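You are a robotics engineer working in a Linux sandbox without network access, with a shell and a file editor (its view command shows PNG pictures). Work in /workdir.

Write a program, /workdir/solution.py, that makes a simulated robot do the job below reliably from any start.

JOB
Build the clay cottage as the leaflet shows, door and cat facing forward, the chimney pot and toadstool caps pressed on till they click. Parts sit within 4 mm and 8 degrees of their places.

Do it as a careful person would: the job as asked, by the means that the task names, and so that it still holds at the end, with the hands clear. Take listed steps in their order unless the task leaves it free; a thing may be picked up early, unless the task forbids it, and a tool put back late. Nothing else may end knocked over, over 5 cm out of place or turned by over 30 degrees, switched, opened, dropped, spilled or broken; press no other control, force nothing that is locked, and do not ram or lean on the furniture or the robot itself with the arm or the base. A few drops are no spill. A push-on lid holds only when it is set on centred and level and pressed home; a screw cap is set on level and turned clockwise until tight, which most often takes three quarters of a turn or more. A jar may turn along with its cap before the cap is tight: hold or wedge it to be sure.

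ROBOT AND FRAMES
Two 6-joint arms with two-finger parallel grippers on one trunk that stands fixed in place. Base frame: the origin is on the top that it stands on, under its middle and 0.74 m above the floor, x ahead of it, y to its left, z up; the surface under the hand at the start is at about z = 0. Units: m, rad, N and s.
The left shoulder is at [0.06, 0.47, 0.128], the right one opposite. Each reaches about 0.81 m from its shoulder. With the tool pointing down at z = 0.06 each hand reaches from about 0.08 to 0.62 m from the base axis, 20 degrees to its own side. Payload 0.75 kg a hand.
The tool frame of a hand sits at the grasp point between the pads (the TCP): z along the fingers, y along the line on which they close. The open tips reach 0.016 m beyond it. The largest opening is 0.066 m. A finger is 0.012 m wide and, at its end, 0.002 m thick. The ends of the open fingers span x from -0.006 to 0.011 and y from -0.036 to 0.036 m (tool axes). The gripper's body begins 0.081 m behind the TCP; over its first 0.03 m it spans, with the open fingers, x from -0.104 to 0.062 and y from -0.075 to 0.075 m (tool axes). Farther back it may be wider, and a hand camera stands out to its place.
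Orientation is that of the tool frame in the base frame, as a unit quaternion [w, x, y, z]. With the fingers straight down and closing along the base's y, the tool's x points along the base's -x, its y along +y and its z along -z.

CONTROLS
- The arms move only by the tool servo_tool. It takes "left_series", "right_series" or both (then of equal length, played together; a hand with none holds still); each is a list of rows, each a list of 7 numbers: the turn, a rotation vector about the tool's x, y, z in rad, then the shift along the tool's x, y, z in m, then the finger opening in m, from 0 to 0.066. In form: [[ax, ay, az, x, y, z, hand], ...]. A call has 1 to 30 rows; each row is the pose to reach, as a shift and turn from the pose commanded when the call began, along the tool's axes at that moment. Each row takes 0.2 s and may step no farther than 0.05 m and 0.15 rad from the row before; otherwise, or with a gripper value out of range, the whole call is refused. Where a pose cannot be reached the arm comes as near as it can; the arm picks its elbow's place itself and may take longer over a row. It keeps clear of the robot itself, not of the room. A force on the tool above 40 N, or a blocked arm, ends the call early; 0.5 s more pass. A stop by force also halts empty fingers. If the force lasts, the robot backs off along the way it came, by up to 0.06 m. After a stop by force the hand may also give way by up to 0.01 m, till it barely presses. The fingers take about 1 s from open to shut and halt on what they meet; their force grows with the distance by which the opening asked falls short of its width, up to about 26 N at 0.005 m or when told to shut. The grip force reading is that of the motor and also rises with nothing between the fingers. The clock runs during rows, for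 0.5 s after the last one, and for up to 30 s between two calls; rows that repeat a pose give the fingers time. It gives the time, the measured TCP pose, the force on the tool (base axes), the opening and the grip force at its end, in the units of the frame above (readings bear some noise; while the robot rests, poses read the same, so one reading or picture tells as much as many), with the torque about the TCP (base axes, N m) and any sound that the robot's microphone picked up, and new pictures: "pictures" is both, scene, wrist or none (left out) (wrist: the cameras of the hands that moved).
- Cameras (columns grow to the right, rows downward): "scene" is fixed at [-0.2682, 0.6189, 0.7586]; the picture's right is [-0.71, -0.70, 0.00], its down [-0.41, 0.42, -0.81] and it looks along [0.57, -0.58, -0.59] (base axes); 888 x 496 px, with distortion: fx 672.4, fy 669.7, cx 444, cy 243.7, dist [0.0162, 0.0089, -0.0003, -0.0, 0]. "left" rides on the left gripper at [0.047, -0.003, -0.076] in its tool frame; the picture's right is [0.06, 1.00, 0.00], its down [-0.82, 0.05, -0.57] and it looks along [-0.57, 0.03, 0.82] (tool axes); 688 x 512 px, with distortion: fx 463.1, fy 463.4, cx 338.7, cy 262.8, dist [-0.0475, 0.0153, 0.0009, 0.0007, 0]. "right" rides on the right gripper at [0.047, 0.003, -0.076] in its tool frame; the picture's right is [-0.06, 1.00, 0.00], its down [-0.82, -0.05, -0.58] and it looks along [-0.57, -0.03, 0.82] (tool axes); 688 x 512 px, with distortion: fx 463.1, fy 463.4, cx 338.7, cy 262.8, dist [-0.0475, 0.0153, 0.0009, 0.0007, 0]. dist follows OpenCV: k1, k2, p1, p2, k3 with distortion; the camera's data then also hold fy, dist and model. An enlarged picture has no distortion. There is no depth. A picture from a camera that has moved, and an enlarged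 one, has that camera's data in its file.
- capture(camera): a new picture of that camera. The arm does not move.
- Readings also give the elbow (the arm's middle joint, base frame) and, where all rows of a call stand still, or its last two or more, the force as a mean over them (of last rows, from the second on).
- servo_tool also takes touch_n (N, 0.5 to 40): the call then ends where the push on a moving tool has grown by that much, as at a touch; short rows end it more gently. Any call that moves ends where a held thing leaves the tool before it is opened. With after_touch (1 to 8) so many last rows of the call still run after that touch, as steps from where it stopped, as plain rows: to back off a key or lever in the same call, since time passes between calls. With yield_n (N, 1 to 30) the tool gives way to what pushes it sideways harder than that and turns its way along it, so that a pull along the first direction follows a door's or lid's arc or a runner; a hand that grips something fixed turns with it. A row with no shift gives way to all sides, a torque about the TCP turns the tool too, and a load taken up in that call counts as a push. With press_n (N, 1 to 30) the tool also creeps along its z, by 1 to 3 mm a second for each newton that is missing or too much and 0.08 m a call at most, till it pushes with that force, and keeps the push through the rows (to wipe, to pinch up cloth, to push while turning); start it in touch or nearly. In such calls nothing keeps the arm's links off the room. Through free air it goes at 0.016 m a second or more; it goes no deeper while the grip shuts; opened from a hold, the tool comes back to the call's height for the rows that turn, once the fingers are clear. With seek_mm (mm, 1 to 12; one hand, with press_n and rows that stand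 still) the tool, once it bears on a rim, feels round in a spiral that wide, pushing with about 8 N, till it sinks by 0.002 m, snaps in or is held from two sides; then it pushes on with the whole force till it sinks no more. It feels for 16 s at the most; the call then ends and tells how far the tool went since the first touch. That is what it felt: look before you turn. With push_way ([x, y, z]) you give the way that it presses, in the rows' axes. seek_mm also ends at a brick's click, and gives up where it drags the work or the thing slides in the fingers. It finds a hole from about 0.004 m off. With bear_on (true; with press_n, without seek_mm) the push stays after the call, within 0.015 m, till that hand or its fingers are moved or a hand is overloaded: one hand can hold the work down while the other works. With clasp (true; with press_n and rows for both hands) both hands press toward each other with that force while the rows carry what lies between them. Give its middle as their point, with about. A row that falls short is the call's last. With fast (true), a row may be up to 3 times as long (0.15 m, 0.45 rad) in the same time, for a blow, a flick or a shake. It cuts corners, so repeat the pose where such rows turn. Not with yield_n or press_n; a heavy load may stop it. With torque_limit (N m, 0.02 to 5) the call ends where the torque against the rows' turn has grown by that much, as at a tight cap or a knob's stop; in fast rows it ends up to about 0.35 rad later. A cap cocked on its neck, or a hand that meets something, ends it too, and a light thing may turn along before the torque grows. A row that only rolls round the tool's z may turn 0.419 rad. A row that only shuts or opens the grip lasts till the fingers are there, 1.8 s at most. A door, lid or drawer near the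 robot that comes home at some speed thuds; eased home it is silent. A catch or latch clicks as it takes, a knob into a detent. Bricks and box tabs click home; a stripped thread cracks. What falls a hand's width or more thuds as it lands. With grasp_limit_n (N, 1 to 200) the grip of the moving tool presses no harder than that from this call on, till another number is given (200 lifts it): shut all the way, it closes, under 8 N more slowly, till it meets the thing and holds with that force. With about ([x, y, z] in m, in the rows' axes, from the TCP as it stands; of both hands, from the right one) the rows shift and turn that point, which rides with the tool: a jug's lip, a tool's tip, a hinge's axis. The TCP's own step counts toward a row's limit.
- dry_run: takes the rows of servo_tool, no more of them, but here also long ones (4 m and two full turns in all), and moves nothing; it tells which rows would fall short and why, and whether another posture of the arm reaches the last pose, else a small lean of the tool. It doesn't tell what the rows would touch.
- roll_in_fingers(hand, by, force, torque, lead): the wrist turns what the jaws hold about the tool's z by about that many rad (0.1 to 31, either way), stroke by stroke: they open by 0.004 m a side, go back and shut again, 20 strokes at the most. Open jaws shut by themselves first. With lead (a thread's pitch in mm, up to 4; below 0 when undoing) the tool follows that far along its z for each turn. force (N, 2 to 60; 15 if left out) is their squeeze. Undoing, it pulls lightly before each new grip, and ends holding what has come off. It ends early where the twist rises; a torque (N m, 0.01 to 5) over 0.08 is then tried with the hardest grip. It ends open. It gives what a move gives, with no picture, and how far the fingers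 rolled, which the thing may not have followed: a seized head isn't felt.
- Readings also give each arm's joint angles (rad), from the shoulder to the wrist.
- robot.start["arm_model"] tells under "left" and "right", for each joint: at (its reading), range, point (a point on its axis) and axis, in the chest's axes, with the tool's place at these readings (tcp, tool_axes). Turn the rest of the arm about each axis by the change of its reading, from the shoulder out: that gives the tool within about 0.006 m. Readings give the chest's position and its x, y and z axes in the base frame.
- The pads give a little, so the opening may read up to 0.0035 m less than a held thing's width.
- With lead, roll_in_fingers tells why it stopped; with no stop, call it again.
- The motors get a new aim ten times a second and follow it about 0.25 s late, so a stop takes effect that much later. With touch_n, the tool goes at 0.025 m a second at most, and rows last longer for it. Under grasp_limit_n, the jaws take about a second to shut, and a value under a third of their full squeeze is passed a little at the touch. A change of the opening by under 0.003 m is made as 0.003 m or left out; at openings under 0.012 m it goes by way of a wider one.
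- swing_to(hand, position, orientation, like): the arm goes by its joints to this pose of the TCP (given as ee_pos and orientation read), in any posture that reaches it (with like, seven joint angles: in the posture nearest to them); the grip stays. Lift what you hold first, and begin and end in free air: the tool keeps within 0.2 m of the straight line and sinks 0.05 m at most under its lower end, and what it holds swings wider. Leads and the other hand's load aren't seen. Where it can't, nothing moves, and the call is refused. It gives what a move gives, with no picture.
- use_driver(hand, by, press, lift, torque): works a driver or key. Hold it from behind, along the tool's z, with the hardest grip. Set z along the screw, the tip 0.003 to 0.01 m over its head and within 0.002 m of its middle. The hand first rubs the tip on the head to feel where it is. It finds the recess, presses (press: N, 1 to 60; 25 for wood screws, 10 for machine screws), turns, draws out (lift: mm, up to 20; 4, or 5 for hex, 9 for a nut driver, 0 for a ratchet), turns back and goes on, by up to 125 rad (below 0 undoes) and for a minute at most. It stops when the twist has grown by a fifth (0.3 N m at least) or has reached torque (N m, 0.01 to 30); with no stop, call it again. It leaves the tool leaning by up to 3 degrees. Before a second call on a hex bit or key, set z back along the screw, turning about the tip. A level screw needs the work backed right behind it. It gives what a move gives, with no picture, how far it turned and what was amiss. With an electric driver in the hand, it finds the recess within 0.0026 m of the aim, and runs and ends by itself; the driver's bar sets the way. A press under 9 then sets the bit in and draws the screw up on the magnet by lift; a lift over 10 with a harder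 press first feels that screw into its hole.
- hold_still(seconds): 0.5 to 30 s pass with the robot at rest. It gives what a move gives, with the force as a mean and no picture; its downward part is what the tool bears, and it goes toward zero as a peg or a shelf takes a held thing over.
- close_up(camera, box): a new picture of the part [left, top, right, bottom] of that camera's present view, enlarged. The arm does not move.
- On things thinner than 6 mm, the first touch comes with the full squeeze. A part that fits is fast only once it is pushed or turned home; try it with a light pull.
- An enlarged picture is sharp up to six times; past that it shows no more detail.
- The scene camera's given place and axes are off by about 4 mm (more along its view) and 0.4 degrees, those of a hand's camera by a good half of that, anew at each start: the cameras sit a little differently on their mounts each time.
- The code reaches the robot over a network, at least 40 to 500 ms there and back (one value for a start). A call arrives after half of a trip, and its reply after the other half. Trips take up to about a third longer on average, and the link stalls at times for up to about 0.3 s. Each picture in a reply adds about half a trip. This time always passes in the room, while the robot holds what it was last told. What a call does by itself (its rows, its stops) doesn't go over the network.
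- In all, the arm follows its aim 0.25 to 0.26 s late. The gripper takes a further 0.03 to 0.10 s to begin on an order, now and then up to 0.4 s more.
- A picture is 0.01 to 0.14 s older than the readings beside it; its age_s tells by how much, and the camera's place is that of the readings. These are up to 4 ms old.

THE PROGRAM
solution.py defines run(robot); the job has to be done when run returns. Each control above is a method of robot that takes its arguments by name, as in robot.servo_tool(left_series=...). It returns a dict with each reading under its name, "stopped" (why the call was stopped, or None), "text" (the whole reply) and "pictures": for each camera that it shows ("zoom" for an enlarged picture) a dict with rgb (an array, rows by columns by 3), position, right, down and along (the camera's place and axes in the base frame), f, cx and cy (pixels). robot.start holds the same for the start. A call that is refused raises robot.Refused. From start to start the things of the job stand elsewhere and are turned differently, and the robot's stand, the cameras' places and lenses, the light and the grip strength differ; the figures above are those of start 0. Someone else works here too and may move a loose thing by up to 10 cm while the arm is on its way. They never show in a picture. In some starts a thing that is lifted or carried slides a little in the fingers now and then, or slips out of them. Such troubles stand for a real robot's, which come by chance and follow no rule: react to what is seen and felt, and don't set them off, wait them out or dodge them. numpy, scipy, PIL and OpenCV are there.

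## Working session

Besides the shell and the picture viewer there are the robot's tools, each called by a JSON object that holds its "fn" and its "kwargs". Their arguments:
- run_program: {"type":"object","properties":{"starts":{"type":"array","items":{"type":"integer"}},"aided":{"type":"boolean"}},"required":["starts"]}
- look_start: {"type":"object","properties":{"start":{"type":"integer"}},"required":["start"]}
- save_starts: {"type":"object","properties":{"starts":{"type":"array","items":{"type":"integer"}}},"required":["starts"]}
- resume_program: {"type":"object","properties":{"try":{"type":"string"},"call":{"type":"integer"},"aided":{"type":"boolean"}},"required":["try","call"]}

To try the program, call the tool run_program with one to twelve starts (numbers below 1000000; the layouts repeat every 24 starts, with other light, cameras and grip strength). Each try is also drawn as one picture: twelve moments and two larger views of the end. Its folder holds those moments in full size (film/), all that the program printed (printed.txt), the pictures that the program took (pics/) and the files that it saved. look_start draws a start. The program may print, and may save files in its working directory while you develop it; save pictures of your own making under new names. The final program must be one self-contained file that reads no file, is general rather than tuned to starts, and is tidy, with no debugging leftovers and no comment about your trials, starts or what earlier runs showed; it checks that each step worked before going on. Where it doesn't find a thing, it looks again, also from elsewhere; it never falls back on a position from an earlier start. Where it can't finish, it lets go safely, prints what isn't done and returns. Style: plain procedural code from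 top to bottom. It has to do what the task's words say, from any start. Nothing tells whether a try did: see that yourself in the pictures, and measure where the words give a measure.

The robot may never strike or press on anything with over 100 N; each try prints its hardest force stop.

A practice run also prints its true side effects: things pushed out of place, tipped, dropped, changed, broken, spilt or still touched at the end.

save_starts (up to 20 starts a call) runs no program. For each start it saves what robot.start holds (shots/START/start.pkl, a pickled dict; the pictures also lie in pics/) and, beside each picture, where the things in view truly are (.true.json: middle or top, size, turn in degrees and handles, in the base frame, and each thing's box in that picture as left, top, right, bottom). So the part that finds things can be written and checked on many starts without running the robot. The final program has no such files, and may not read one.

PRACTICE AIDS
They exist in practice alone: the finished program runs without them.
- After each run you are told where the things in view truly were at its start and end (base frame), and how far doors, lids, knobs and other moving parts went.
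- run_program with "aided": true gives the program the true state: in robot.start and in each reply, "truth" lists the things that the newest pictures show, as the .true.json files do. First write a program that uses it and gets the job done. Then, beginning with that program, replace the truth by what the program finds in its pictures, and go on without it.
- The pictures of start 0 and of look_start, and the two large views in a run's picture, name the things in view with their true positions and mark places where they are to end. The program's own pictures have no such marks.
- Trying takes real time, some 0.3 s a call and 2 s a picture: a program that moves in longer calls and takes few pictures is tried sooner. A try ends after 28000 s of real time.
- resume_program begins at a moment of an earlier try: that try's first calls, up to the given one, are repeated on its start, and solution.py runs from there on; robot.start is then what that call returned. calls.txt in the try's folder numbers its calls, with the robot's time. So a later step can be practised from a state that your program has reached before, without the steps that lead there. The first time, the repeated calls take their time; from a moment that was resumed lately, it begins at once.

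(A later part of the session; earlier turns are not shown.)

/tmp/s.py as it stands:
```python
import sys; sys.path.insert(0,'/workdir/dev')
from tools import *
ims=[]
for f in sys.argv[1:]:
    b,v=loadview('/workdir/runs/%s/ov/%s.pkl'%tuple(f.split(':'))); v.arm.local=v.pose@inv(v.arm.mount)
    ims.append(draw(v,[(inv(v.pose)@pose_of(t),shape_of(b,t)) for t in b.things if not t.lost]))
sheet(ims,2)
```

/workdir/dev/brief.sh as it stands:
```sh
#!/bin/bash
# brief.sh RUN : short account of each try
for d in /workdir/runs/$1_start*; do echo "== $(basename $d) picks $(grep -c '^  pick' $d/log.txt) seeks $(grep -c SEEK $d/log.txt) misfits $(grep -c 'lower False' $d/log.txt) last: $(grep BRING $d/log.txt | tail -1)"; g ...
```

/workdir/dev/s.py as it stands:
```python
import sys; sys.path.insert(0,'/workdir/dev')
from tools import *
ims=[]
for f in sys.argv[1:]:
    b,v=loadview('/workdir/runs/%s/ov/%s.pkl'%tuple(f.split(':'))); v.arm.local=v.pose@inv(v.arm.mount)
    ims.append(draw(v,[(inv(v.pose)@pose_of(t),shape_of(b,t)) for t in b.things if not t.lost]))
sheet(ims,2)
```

{"fn": "run_program", "kwargs": {"starts": [3,6,8,9,12,13,29,31]}}

```text
start 3: the program ran to its end; ended at 1302 s after 784 calls; force stops 0; side effects: none; picture: runs/023_start3/film.png
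truly, at the start (base frame, m): cottage lawn middle [0.295, -0.11, 0.008], turned -7.0 degrees; battery tea light middle [0.423, 0.264, 0.018], turned 67.0 degrees; blue door wall middle [0.265, 0.054, 0.039], turned 0.0 degrees; window wall middle [0.265, 0.089, 0.039], turned 0.0 degrees; window wall middle [0.265, 0.123, 0.039], turned 0.0 degrees; window wall middle [0.265, 0.157, 0.039], turned 0.0 degrees; corner log middle [0.246, -0.296, 0.039], turned -90.0 degrees; corner log middle [0.246, -0.34, 0.039], turned -90.0 degrees; corner log middle [0.294, -0.296, 0.039], turned -90.0 degrees; corner log middle [0.294, -0.34, 0.039], turned -90.0 degrees; cottage roof middle [0.38, 0.072, 0.028], turned -100.0 degrees; toadstool stem middle [0.447, -0.392, 0.023], turned 143.0 degrees; toadstool stem middle [0.355, -0.256, 0.023], turned -140.0 degrees; picket fence middle [0.265, 0.191, 0.024], turned 0.0 degrees; cat figure middle [0.061, -0.252, 0.026], turned -126.0 degrees; chimney pot middle [0.18, 0.03, 0.009], turned 137.0 degrees
truly, at the end (base frame, m): cottage lawn middle [0.295, -0.109, 0.008], turned -7.0 degrees; battery tea light middle [0.271, -0.092, 0.023], turned 13.0 degrees; blue door wall middle [0.267, -0.129, 0.039], turned -7.0 degrees; window wall middle [0.276, -0.056, 0.039], turned -7.0 degrees; window wall middle [0.236, -0.087, 0.039], turned -97.0 degrees; window wall middle [0.308, -0.096, 0.039], turned -97.0 degrees; corner log middle [0.241, -0.052, 0.039], turned 22.0 degrees; corner log middle [0.231, -0.122, 0.039], turned -127.0 degrees; corner log middle [0.312, -0.06, 0.039], turned -85.0 degrees; cottage roof middle [0.272, -0.092, 0.094], turned -7.0 degrees; toadstool stem middle [0.36, -0.067, 0.028], turned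 12.0 degrees; toadstool stem middle [0.366, -0.114, 0.028], turned -137.0 degrees; picket fence middle [0.303, -0.173, 0.024], turned -7.0 degrees; picket fence middle [0.221, -0.163, 0.024], turned -7.0 degrees; cat figure middle [0.356, -0.168, 0.031], turned -8.0 degrees; chimney pot middle [0.311, -0.066, 0.12], turned 175.0 degrees
The cottage is built.
calls 784 clock 1302.2

start 6: the program ran to its end; ended at 1899 s after 970 calls; force stops 0; side effects: none; picture: runs/023_start6/film.png
truly, at the start (base frame, m): cottage lawn middle [0.345, -0.124, 0.008], turned -82.0 degrees; battery tea light middle [0.113, -0.049, 0.018], turned -54.0 degrees; blue door wall middle [0.215, 0.054, 0.039], turned 0.0 degrees; window wall middle [0.215, 0.089, 0.039], turned 0.0 degrees; window wall middle [0.215, 0.123, 0.039], turned 0.0 degrees; window wall middle [0.215, 0.157, 0.039], turned 0.0 degrees; corner log middle [0.196, -0.296, 0.039], turned -90.0 degrees; corner log middle [0.196, -0.34, 0.039], turned -90.0 degrees; corner log middle [0.244, -0.296, 0.039], turned -90.0 degrees; corner log middle [0.244, -0.34, 0.039], turned -90.0 degrees; cottage roof middle [0.371, 0.178, 0.028], turned -114.0 degrees; toadstool stem middle [0.337, -0.29, 0.023], turned -32.0 degrees; toadstool stem middle [0.393, -0.428, 0.023], turned 117.0 degrees; picket fence middle [0.215, 0.225, 0.024], turned 0.0 degrees; picket fence middle [0.215, 0.191, 0.024], turned 0.0 degrees; cat figure middle [0.283, -0.466, 0.026], turned 45.0 degrees
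truly, at the end (base frame, m): cottage lawn middle [0.345, -0.124, 0.008], turned -82.0 degrees; blue door wall middle [0.32, -0.102, 0.039], turned -82.0 degrees; window wall middle [0.352, -0.061, 0.039], turned 8.0 degrees; window wall middle [0.361, -0.133, 0.039], turned 8.0 degrees; corner log middle [0.387, -0.057, 0.039], turned -49.0 degrees; corner log middle [0.316, -0.067, 0.039], turned -116.0 degrees; corner log middle [0.397, -0.128, 0.039], turned -68.0 degrees; corner log middle [0.326, -0.138, 0.039], turned -116.0 degrees; cottage roof middle [0.356, -0.098, 0.094], turned -82.0 degrees; toadstool stem middle [0.359, -0.195, 0.028], turned -47.0 degrees; toadstool stem middle [0.402, -0.176, 0.028], turned 111.0 degrees; picket fence middle [0.285, -0.148, 0.024], turned -82.0 degrees; picket fence middle [0.274, -0.067, 0.024], turned -83.0 degrees; cat figure middle [0.304, -0.198, 0.031], turned -82.0 degrees; chimney pot middle [0.391, -0.13, 0.12], turned 100.0 degrees; toadstool cap middle [0.402, -0.176, 0.052], turned -32.0 degrees
The cottage is built.
calls 920 clock 1898.3

start 8: the program ran to its end; ended at 1359 s after 730 calls; force stops 0; side effects: none; picture: runs/023_start8/film.png
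truly, at the start (base frame, m): cottage lawn middle [0.36, -0.224, 0.008], turned -105.0 degrees; battery tea light middle [0.333, 0.141, 0.018], turned 165.0 degrees; blue door wall middle [0.215, -0.046, 0.039], turned 0.0 degrees; window wall middle [0.215, -0.011, 0.039], turned 0.0 degrees; window wall middle [0.215, 0.023, 0.039], turned 0.0 degrees; window wall middle [0.215, 0.057, 0.039], turned 0.0 degrees; corner log middle [0.196, -0.396, 0.039], turned -90.0 degrees; corner log middle [0.196, -0.44, 0.039], turned -90.0 degrees; corner log middle [0.244, -0.396, 0.039], turned -90.0 degrees; corner log middle [0.244, -0.44, 0.039], turned -90.0 degrees; cottage roof middle [0.348, 0.021, 0.028], turned -58.0 degrees; toadstool stem middle [0.302, -0.367, 0.023], turned 109.0 degrees; toadstool stem middle [0.187, -0.269, 0.023], turned -140.0 degrees; picket fence middle [0.215, 0.125, 0.024], turned 0.0 degrees; picket fence middle [0.215, 0.091, 0.024], turned 0.0 degrees; cat figure middle [0.13, -0.236, 0.026], turned 128.0 degrees
truly, at the end (base frame, m): cottage lawn middle [0.36, -0.224, 0.008], turned -105.0 degrees; blue door wall middle [0.346, -0.194, 0.039], turned -105.0 degrees; window wall middle [0.416, -0.213, 0.039], turned 75.0 degrees; window wall middle [0.39, -0.168, 0.039], turned -15.0 degrees; window wall middle [0.372, -0.238, 0.039], turned -15.0 degrees; corner log middle [0.426, -0.178, 0.039], turned -15.0 degrees; corner log middle [0.356, -0.159, 0.039], turned -60.0 degrees; corner log middle [0.407, -0.248, 0.039], turned -15.0 degrees; corner log middle [0.337, -0.229, 0.039], turned 31.0 degrees; cottage roof middle [0.381, -0.204, 0.094], turned -105.0 degrees; toadstool stem middle [0.393, -0.294, 0.028],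 turned 95.0 degrees; toadstool stem middle [0.345, -0.294, 0.028], turned 47.0 degrees; picket fence middle [0.296, -0.222, 0.024], turned -105.0 degrees; picket fence middle [0.317, -0.144, 0.024], turned -105.0 degrees; cat figure middle [0.294, -0.276, 0.031], turned -105.0 degrees; chimney pot middle [0.4, -0.246, 0.12], turned -96.0 degrees
The cottage is built.
calls 730 clock 1359.0

start 9: the program ran to its end; ended at 41 s after 30 calls; force stops 0; side effects: none; picture: runs/023_start9/film.png
truly, at the start (base frame, m): cottage lawn middle [0.237, -0.121, 0.008], turned -93.0 degrees; battery tea light middle [0.402, -0.168, 0.018], turned -164.0 degrees; blue door wall middle [0.215, 0.054, 0.039], turned 0.0 degrees; window wall middle [0.215, 0.089, 0.039], turned 0.0 degrees; window wall middle [0.215, 0.123, 0.039], turned 0.0 degrees; window wall middle [0.215, 0.157, 0.039], turned 0.0 degrees; corner log middle [0.196, -0.296, 0.039], turned -90.0 degrees; corner log middle [0.196, -0.34, 0.039], turned -90.0 degrees; corner log middle [0.244, -0.296, 0.039], turned -90.0 degrees; corner log middle [0.244, -0.34, 0.039], turned -90.0 degrees; cottage roof middle [0.375, 0.126, 0.028], turned 174.0 degrees; toadstool stem middle [0.086, -0.138, 0.023], turned 104.0 degrees; toadstool stem middle [0.334, -0.301, 0.023], turned -84.0 degrees; picket fence middle [0.215, 0.225, 0.024], turned 0.0 degrees; picket fence middle [0.215, 0.191, 0.024], turned 0.0 degrees; cat figure middle [0.405, -0.353, 0.026], turned -109.0 degrees
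truly, at the end (base frame, m): cottage lawn middle [0.237, -0.121, 0.008], turned -93.0 degrees; battery tea light middle [0.402, -0.168, 0.018], turned -164.0 degrees; blue door wall middle [0.215, 0.054, 0.039], turned 0.0 degrees; window wall middle [0.215, 0.089, 0.039], turned 0.0 degrees; window wall middle [0.215, 0.123, 0.039], turned 0.0 degrees; window wall middle [0.215, 0.157, 0.039], turned 0.0 degrees; corner log middle [0.196, -0.296, 0.039], turned -90.0 degrees; corner log middle [0.196, -0.34, 0.039], turned -90.0 degrees; corner log middle [0.244, -0.296, 0.039], turned -90.0 degrees; corner log middle [0.244, -0.34, 0.039], turned -90.0 degrees; cottage roof middle [0.375, 0.126, 0.028], turned 174.0 degrees; toadstool stem middle [0.086, -0.138, 0.023], turned 104.0 degrees; toadstool stem middle [0.334, -0.301, 0.023], turned -84.0 degrees; picket fence middle [0.215, 0.225, 0.024], turned 0.0 degrees; picket fence middle [0.215, 0.191, 0.024], turned 0.0 degrees; cat figure middle [0.405, -0.353, 0.026], turned -109.0 degrees
Stopping, because the tries are used up
Not done: door, wall, wall, wall, fence, fence, log, log, log, log, roof, cap, cap, cat, pot, light, stem, stem
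calls 30 clock 41.1

start 12: the program ran to its end; ended at 1229 s after 721 calls; force stops 0; side effects: none; picture: runs/023_start12/film.png
truly, at the start (base frame, m): cottage lawn middle [0.177, -0.144, 0.008], turned -97.0 degrees; battery tea light middle [0.111, 0.229, 0.018], turned -30.0 degrees; blue door wall middle [0.215, 0.004, 0.039], turned 0.0 degrees; window wall middle [0.215, 0.039, 0.039], turned 0.0 degrees; window wall middle [0.215, 0.073, 0.039], turned 0.0 degrees; window wall middle [0.215, 0.107, 0.039], turned 0.0 degrees; corner log middle [0.196, -0.346, 0.039], turned -90.0 degrees; corner log middle [0.196, -0.39, 0.039], turned -90.0 degrees; corner log middle [0.244, -0.346, 0.039], turned -90.0 degrees; corner log middle [0.244, -0.39, 0.039], turned -90.0 degrees; cottage roof middle [0.391, 0.114, 0.028], turned 3.0 degrees; toadstool stem middle [0.336, -0.442, 0.023], turned -171.0 degrees; toadstool stem middle [0.276, -0.494, 0.023], turned -167.0 degrees; picket fence middle [0.215, 0.175, 0.024], turned 0.0 degrees; picket fence middle [0.215, 0.141, 0.024], turned 0.0 degrees; cat figure middle [0.426, -0.173, 0.026], turned -14.0 degrees
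truly, at the end (base frame, m): cottage lawn middle [0.177, -0.144, 0.008], turned -97.0 degrees; blue door wall middle [0.158, -0.116, 0.039], turned -97.0 degrees; window wall middle [0.231, -0.126, 0.039], turned 83.0 degrees; window wall middle [0.199, -0.085, 0.039], turned -7.0 degrees; corner log middle [0.235, -0.089, 0.039], turned -52.0 degrees; corner log middle [0.164, -0.081, 0.039], turned 23.0 degrees; corner log middle [0.154, -0.153, 0.039], turned -127.0 degrees; cottage roof middle [0.195, -0.121, 0.094], turned -96.0 degrees; toadstool stem middle [0.172, -0.216, 0.028], turned 173.0 degrees; picket fence middle [0.114, -0.152, 0.024], turned -97.0 degrees; picket fence middle [0.123, -0.07, 0.024], turned 83.0 degrees; cat figure middle [0.119, -0.205, 0.031], turned -96.0 degrees; chimney pot middle [0.221, -0.16, 0.12], turned -66.0 degrees; toadstool cap middle [0.172, -0.216, 0.052], turned 65.0 degrees; orange t-shirt middle [0.288, 0.535, 0.022], its own corners (two of the hem, then the upper outer ends) [[0.338, 0.559, 0.003], [0.284, 0.529, 0.002], [0.256, 0.597, 0.001], [0.332, 0.42, 0.002]], the middle of its top edge [0.243, 0.5, 0.002], 22% lying open; button box middle [0.275, -0.701, 0.014], turned -85.0 degrees
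The cottage is built.
calls 721 clock 1228.9

start 13: the program ran to its end; ended at 1449 s after 759 calls; force stops 0; side effects: none; picture: runs/023_start13/film.png
truly, at the start (base frame, m): cottage lawn middle [0.365, -0.159, 0.008], turned 43.0 degrees; battery tea light middle [0.385, 0.146, 0.018], turned 100.0 degrees; blue door wall middle [0.265, 0.004, 0.039], turned 0.0 degrees; window wall middle [0.265, 0.039, 0.039], turned 0.0 degrees; window wall middle [0.265, 0.073, 0.039], turned 0.0 degrees; window wall middle [0.265, 0.107, 0.039], turned 0.0 degrees; corner log middle [0.246, -0.346, 0.039], turned -90.0 degrees; corner log middle [0.246, -0.39, 0.039], turned -90.0 degrees; corner log middle [0.294, -0.346, 0.039], turned -90.0 degrees; corner log middle [0.294, -0.39, 0.039], turned -90.0 degrees; cottage roof middle [0.525, 0.26, 0.028], turned -135.0 degrees; toadstool stem middle [0.348, -0.406, 0.023], turned -86.0 degrees; toadstool stem middle [0.417, -0.337, 0.023], turned 18.0 degrees; picket fence middle [0.265, 0.175, 0.024], turned 0.0 degrees; picket fence middle [0.265, 0.141, 0.024], turned 0.0 degrees; cat figure middle [0.294, -0.517, 0.026], turned -112.0 degrees
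truly, at the end (base frame, m): cottage lawn middle [0.365, -0.159, 0.008], turned 43.0 degrees; window wall middle [0.311, -0.14, 0.039], turned 43.0 degrees; corner log middle [0.286, -0.164, 0.039], turned -62.0 degrees; corner log middle [0.335, -0.217, 0.039], turned -92.0 degrees; corner log middle [0.338, -0.115, 0.039], turned -32.0 degrees; cottage roof middle [0.336, -0.166, 0.094], turned 43.0 degrees; toadstool stem middle [0.414, -0.107, 0.028], turned 103.0 degrees; toadstool stem middle [0.104, 0.002, 0.023], turned 62.0 degrees; cat figure middle [0.294, -0.517, 0.026], turned -112.0 degrees; chimney pot middle [0.341, -0.12, 0.12], turned -172.0 degrees; toadstool cap middle [0.202, -0.466, 0.009], turned -153.0 degrees; toadstool cap middle [0.157, -0.333, 0.009], turned -92.0 degrees; orange t-shirt middle [0.338, 0.535, 0.022], its own corners (two of the hem, then the upper outer ends) [[0.388, 0.558, 0.003], [0.334, 0.529, 0.002], [0.306, 0.597, 0.001], [0.382, 0.42, 0.002]], the middle of its top edge [0.293, 0.5, 0.002], 22% lying open; button box middle [0.325, -0.701, 0.014], turned -85.0 degrees; magnet box middle [0.23, -0.701, 0.015], turned -94.0 degrees; address label middle [0.47, -0.756, 0.075], turned -90.0 degrees
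Stopping, because the tries are used up
Not done: fence, fence, cap, cap, cat, stem
calls 759 clock 1449.3

start 29: the program ran to its end; ended at 1809 s after 1092 calls; force stops 0; side effects: none; picture: runs/023_start29/film.png
truly, at the start (base frame, m): cottage lawn middle [0.178, -0.155, 0.008], turned 180.0 degrees; battery tea light middle [0.061, 0.07, 0.018], turned 24.0 degrees; blue door wall middle [0.215, 0.054, 0.039], turned 0.0 degrees; window wall middle [0.215, 0.089, 0.039], turned 0.0 degrees; window wall middle [0.215, 0.123, 0.039], turned 0.0 degrees; window wall middle [0.215, 0.157, 0.039], turned 0.0 degrees; corner log middle [0.196, -0.296, 0.039], turned -90.0 degrees; corner log middle [0.196, -0.34, 0.039], turned -90.0 degrees; corner log middle [0.244, -0.296, 0.039], turned -90.0 degrees; corner log middle [0.244, -0.34, 0.039], turned -90.0 degrees; cottage roof middle [0.357, 0.111, 0.028], turned 50.0 degrees; toadstool stem middle [0.305, -0.242, 0.023], turned -93.0 degrees; toadstool stem middle [0.143, -0.269, 0.023], turned -105.0 degrees; picket fence middle [0.215, 0.225, 0.024], turned 0.0 degrees; picket fence middle [0.215, 0.191, 0.024], turned 0.0 degrees; cat figure middle [0.295, -0.308, 0.026], turned 174.0 degrees
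truly, at the end (base frame, m): cottage lawn middle [0.178, -0.155, 0.008], turned 180.0 degrees; battery tea light middle [0.203, -0.17, 0.023], turned 69.0 degrees; blue door wall middle [0.203, -0.131, 0.039], turned 180.0 degrees; window wall middle [0.167, -0.169, 0.039], turned -90.0 degrees; corner log middle [0.239, -0.134, 0.039], turned -120.0 degrees; corner log middle [0.167, -0.206, 0.039], turned -34.0 degrees; corner log middle [0.167, -0.134, 0.039], turned -119.0 degrees; cottage roof middle [0.202, -0.17, 0.094], turned -180.0 degrees; toadstool stem middle [0.118, -0.205, 0.028], turned 117.0 degrees; toadstool stem middle [0.106, -0.159, 0.028], turned 177.0 degrees; picket fence middle [0.162, -0.093, 0.024], turned 0.0 degrees; picket fence middle [0.244, -0.093, 0.024], turned 0.0 degrees; cat figure middle [0.11, -0.104, 0.031], turned -179.0 degrees; chimney pot middle [0.167, -0.2, 0.12], turned -138.0 degrees; toadstool cap middle [0.106, -0.159, 0.052], turned 95.0 degrees; toadstool cap middle [0.118, -0.205, 0.052], turned -106.0 degrees
The cottage is built.
calls 1089 clock 1808.6

start 31: the program ran to its end; ended at 1069 s after 700 calls; force stops 0; side effects: none; picture: runs/023_start31/film.png
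truly, at the start (base frame, m): cottage lawn middle [0.286, -0.109, 0.008], turned -89.0 degrees; battery tea light middle [0.493, 0.159, 0.018], turned 115.0 degrees; blue door wall middle [0.265, 0.054, 0.039], turned 0.0 degrees; window wall middle [0.265, 0.089, 0.039], turned 0.0 degrees; window wall middle [0.265, 0.123, 0.039], turned 0.0 degrees; window wall middle [0.265, 0.157, 0.039], turned 0.0 degrees; corner log middle [0.246, -0.296, 0.039], turned -90.0 degrees; corner log middle [0.246, -0.34, 0.039], turned -90.0 degrees; corner log middle [0.294, -0.296, 0.039], turned -90.0 degrees; corner log middle [0.294, -0.34, 0.039], turned -90.0 degrees; cottage roof middle [0.387, 0.089, 0.028], turned -83.0 degrees; toadstool stem middle [0.325, -0.444, 0.023], turned -18.0 degrees; toadstool stem middle [0.429, -0.263, 0.023], turned 114.0 degrees; picket fence middle [0.265, 0.225, 0.024], turned 0.0 degrees; picket fence middle [0.265, 0.191, 0.024], turned 0.0 degrees; cat figure middle [0.44, -0.097, 0.026], turned -175.0 degrees
truly, at the end (base frame, m): cottage lawn middle [0.286, -0.109, 0.008], turned -89.0 degrees; battery tea light middle [0.3, -0.083, 0.023], turned 67.0 degrees; blue door wall middle [0.263, -0.085, 0.039], turned -89.0 degrees; window wall middle [0.337, -0.083, 0.039], turned -89.0 degrees; window wall middle [0.3, -0.048, 0.039], turned 1.0 degrees; window wall middle [0.302, -0.12, 0.039], turned 1.0 degrees; corner log middle [0.336, -0.047, 0.039], turned -45.0 degrees; corner log middle [0.264, -0.048, 0.039], turned -134.0 degrees; cottage roof middle [0.3, -0.084, 0.094], turned -89.0 degrees; picket fence middle [0.224, -0.126, 0.024], turned -89.0 degrees; picket fence middle [0.223, -0.044, 0.024], turned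 -89.0 degrees; cat figure middle [0.237, -0.178, 0.031], turned -89.0 degrees; chimney pot middle [0.331, -0.119, 0.12], turned -71.0 degrees; orange t-shirt middle [0.338, 0.585, 0.022], its own corners (two of the hem, then the upper outer ends) [[0.388, 0.608, 0.003], [0.334, 0.579, 0.002], [0.306, 0.647, 0.001], [0.382, 0.47, 0.002]], the middle of its top edge [0.293, 0.55, 0.002], 22% lying open; button box middle [0.325, -0.651, 0.014], turned -85.0 degrees; magnet box middle [0.23, -0.651, 0.015], turned -94.0 degrees
The cottage is built.
calls 700 clock 1069.2
```

```bash
cd /workdir; bash dev/brief.sh 023 420; grep -h INSPECTED runs/023_*/log.txt | grep -v "\[\]" | cut -c1-120 | paste - - - 
```

```text
== 023_start12 picks 20 seeks 0 misfits 0 last: BRING ['fence'] #675
#42 light may have slid in fingers;#403 pot may have slid in fingers;#414 pot may have slid in fingers;#422 pot may have slid in fingers;#494 stem is not where it was;  find stem #495 t=841;

The cottage is built.
calls 721 clock 1228.9
== 023_start13 picks 24 seeks 0 misfits 0 last: BRING ['stem'] #734
#296 something keeps fingers from wall;#552 there is no free way for right hand;#563 there is no free way for right hand;#564 there is no free way for right hand;#565 there is no free way for right hand;#566 there is no free way for right hand;#591 stem may have slid in fingers;#597 there is no free way for left hand;#597 there is no free way for left hand;#597 there is no free way for left hand;#597 there is no free

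Stopping, because the tries are used up
Not done: fence, fence, cap, cap, cat, stem
calls 759 clock 1449.3
== 023_start29 picks 25 seeks 4 misfits 3 last: BRING ['roof'] #1066
#307 wall may have slid in fingers;#315 wall may have slid in fingers;#323 wall may have slid in fingers;#494 lawn is not where it was;  find lawn #495 t=772;#585 pot is not where it was;  find pot #586 t=977;#610 pot may have slid in fingers;#618 pot may have slid in fingers;#626 pot may have slid in fingers;#668 pot may have slid in fingers;#677 pot may have slid in fingers;#686 pot may have slid in fingers;#739 po

The cottage is built.
calls 1089 clock 1808.6
== 023_start3 picks 23 seeks 0 misfits 0 last: BRING ['fence'] #743
#501 stem is not where it was;  find stem #502 t=827;#666 there is no free way for right hand;#667 there is no free way for right hand;#668 there is no free way for right hand;#668 there is no free way for right hand;

The cottage is built.
calls 784 clock 1302.2
== 023_start31 picks 20 seeks 1 misfits 0 last: BRING ['fence'] #661

The cottage is built.
calls 700 clock 1069.2
== 023_start6 picks 22 seeks 2 misfits 1 last: BRING ['roof'] #899
#271 door may have slid in fingers;#547 pot may have slid in fingers;#564 pot may have slid in fingers;

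The cottage is built.
calls 920 clock 1898.3
== 023_start8 picks 20 seeks 0 misfits 0 last: BRING ['fence'] #695

The cottage is built.
calls 730 clock 1359.0
== 023_start9 picks 0 seeks 0 misfits 0 last: BRING ['light'] #30
#30 no hand can carry light to its place;#30 no hand can carry light to its place;#30 no hand can carry light to its place;#30 no hand can carry light to its place;#30 no hand can carry light to its place;#30 no hand can carry light to its place;#30 no hand can carry light to its place;#30 no hand can carry light to its place;#30 no hand can carry light to its place;#30 no hand can carry light to its place;#30 no han

Stopping, because the tries are used up
Not done: door, wall, wall, wall, fence, fence, log, log, log, log, roof, cap, cap, cat, pot, light, stem, stem
calls 30 clock 41.1
  INSPECTED [('roof', np.float64(1.9), np.float64(0.5))]	  INSPECTED [('roof', np.float64(2.2), np.float64(0.6))]	  INSPECTED [('roof', np.float64(1.7), np.float64(0.3))]
  INSPECTED [('roof', np.float64(2.2), np.float64(0.5))]	  INSPECTED [('roof', np.float64(2.3), np.float64(0.7))]	  INSPECTED [('roof', np.float64(1.5), np.float64(0.9))]
  INSPECTED [('roof', np.float64(1.7), np.float64(0.7))]	  INSPECTED [('roof', np.float64(1.9), np.float64(0.9))]	  INSPECTED [('roof', np.float64(1.5), np.float64(0.5))]
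  INSPECTED [('roof', np.float64(1.8), np.float64(0.6))]	  INSPECTED [('roof', np.float64(2.0), np.float64(0.4))]	  INSPECTED [('roof', np.float64(2.3), np.float64(0.6))]
  INSPECTED [('roof', np.float64(1.3), np.float64(0.9))]	  INSPECTED [('roof', np.float64(1.4), np.float64(0.7))]	  INSPECTED [('roof', np.float64(1.7), np.float64(0.8))]
```

```bash
cd /workdir; grep -v "^BRING\|TROUBLE" runs/023_start9/log.txt | tail -8 | cut -c1-400; echo; awk '/BRING \[.stem/{c++} c>=2' runs/023_start13/log.txt | grep -v glide | head -40 | cut -c1-170
```

```text
   snap #21 right
   snap #23 right
   snap #25 right
   snap #27 right
   snap #29 right
survey [('lawn', [238.0, -118.0], -93), ('rack', [217.0, 144.0], 0), ('stand', [222.0, -337.0], 0), ('roof', [377.0, 130.0], 174), ('leaflet', [416.0, -74.0], -178), ('cap', [374.0, -97.0], 0), ('cap', [266.0, -484.0], 6), ('cat', [407.0, -350.0], -108), ('pot', [379.0, -300.0], 24), ('light', [405.0, -165.0], 6), ('stem', [336.0, -299.0], -11), ('stem', [89.0, -136.0], 7)]
Stopping, because the tries are used up
Not done: door, wall, wall, wall, fence, fence, log, log, log, log, roof, cap, cap, cat, pot, light, stem, stem

BRING ['stem'] #552
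 plan stem right cost 7.9 grip 20.0 to lawn [60. 50.  5.] cpu 6.1
  pick stem #552 t=937
 TROUBLE #552 there is no free way for the right hand
BRING ['stem'] #553
 plan stem right cost 7.9 grip 20.0 to lawn [60. 50.  5.] cpu 6.3
  pick stem #553 t=946
   snap #555 right
    obs stem s0.52 n59 sh0.86 st0.6 [-0.1  0.6 -0.4] [-0. -0. -0.] 
   snap #563 right
    load stem True w12.5 | 0.44 [-0.4  0.1 -0.2] [-0. -0.  0.] | 0.45 [-0.4  0.1 -0.7] [-0.   0.1  0. ]
  put stem #563 t=970
 TROUBLE #563 there is no free way for the right hand
BRING ['stem'] #564
 plan stem right cost 5.1 grip 20.0 to lawn [60. 50.  5.] cpu 0.6
  put stem #564 t=974
 TROUBLE #564 there is no free way for the right hand
BRING ['stem'] #565
 plan stem right cost 5.1 grip 20.0 to lawn [60. 50.  5.] cpu 0.6
  put stem #565 t=978
 TROUBLE #565 there is no free way for the right hand
BRING ['stem'] #566
 plan stem right cost 5.1 grip 20.0 to lawn [60. 50.  5.] cpu 0.6
  put stem #566 t=983
 TROUBLE #566 there is no free way for the right hand
BRING ['stem'] #566
 plan stem right cost 1.0 grip 20.0 to None [100.   0.   0.] cpu 13.5
  put stem #566 t=983
   snap #569 right
    load stem True w12.5 | 0.44 [-0.3  0.1 -0.2] [-0. -0.  0.] | 0.44 [-0.4  0.1 -0.7] [0.  0.1 0. ]
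   snap #572 right
    load stem True w12.5 | 0.46 [-0.3  0.1 -0.2] [-0. -0.  0.] | 0.46 [-0.4  0.1 -0.6] [-0.   0.1  0. ]
   lower True
   snap #580 right
    obs stem s0.51 n58 sh0.91 st0.6 [-0.1  0.9  0.3] [-0. -0. -0.] 
BRING ['stem'] #580
 plan stem left cost 5.1 grip 30.0 to lawn [60. 50.  5.] cpu 6.0
  pick stem #580 t=1020
   snap #583 left
    obs stem s0.30 n65 sh0.83 st0.7 [-0.2 -1.3 -0. ] [0. 0. 0.] 
```

```bash
cd /workdir; ls; wc -l src/*; cat /tmp/bash_jobs.1000/02e03ff87d22/stdout | tail -30
```

```text
dev
pics
runs
shots
solution.py
src
start0
v
  140 src/1_geometry.py
  162 src/2_shapes.py
  192 src/3_vision.py
  134 src/4_arms.py
  358 src/5_world.py
  189 src/6_plans.py
  409 src/7_handling.py
  147 src/8_job.py
    3 src/build.py
 1734 total
0 76s roofL10:2>table
1 71s lightR20:11 wallL0:2>rack wallL0:2>rack roofL0:2>table potR75:10 fenceL40:11
2 77s lightL20:11 wallL30:8 wallL0:2>rack potR75:12 fenceL0:2>rack
3 97s lightL0:2>table fenceR40:10 fenceL0:2>rack
4 96s lightL0:3>table wallL0:2>rack wallL0:2>rack roofL10:2>table potR75:12 fenceL0:2>rack
5 83s lightR0:8 wallL0:2>rack wallL0:2>rack wallL30:8 potR90:12 catR0:3>table
6 70s wallL30:11 wallL0:2>rack wallL0:2>rack roofL30:10 potR65:8 fenceL0:2>rack
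7 81s lightL20:11 wallL0:2>rack catR10:12 fenceL0:3>rack
8 89s lightL0:3>table potR75:9
9 91s wallL0:2>rack roofL20:10 potL110:23>table potR55:10 fenceL0:2>rack
10 110s lightL0:3>table wallL0:2>rack wallL0:2>rack roofL30:12 potR65:9 catR0:3>table catR10:13 fenceL0:2>rack fenceL0:2>rack
11 100s lightL0:3>table wallL30:10 wallL0:2>rack wallL0:2>rack roofL0:2>table potR55:8 fenceL0:2>rack fenceL0:2>rack
12 69s lightL20:11 wallL0:2>rack
13 92s lightL0:3>table wallR30:10 wallL0:2>rack roofL10:2>table stemR20:9
14 119s lightL0:3>table potR90:15>table fenceL0:2>rack
15 76s lightL10:9 roofL0:2>table potR55:11 fenceL10:3>rack
16 95s lightL0:3>table wallR30:12 wallL0:2>rack roofL0:2>table catR10:3>table fenceL0:2>rack
17 87s lightL0:2>table wallR30:10 wallL0:2>rack potR55:9
18 86s wallR30:10 wallL0:2>rack potR90:14>table
19 75s lightR10:9 wallL0:2>rack catR10:5>table fenceL0:2>rack
20 78s wallR30:8 wallL0:2>rack roofL0:2>table
21 74s wallR30:10 wallL0:2>rack roofL20:3>table fenceR40:8
22 75s wallL0:2>rack potR55:9 FAIL(no hand can carry the fence to its place) fenceL0:2>rack
23 75s lightL20:11 wallL0:2>rack wallL0:2>rack fenceL10:3>rack
```

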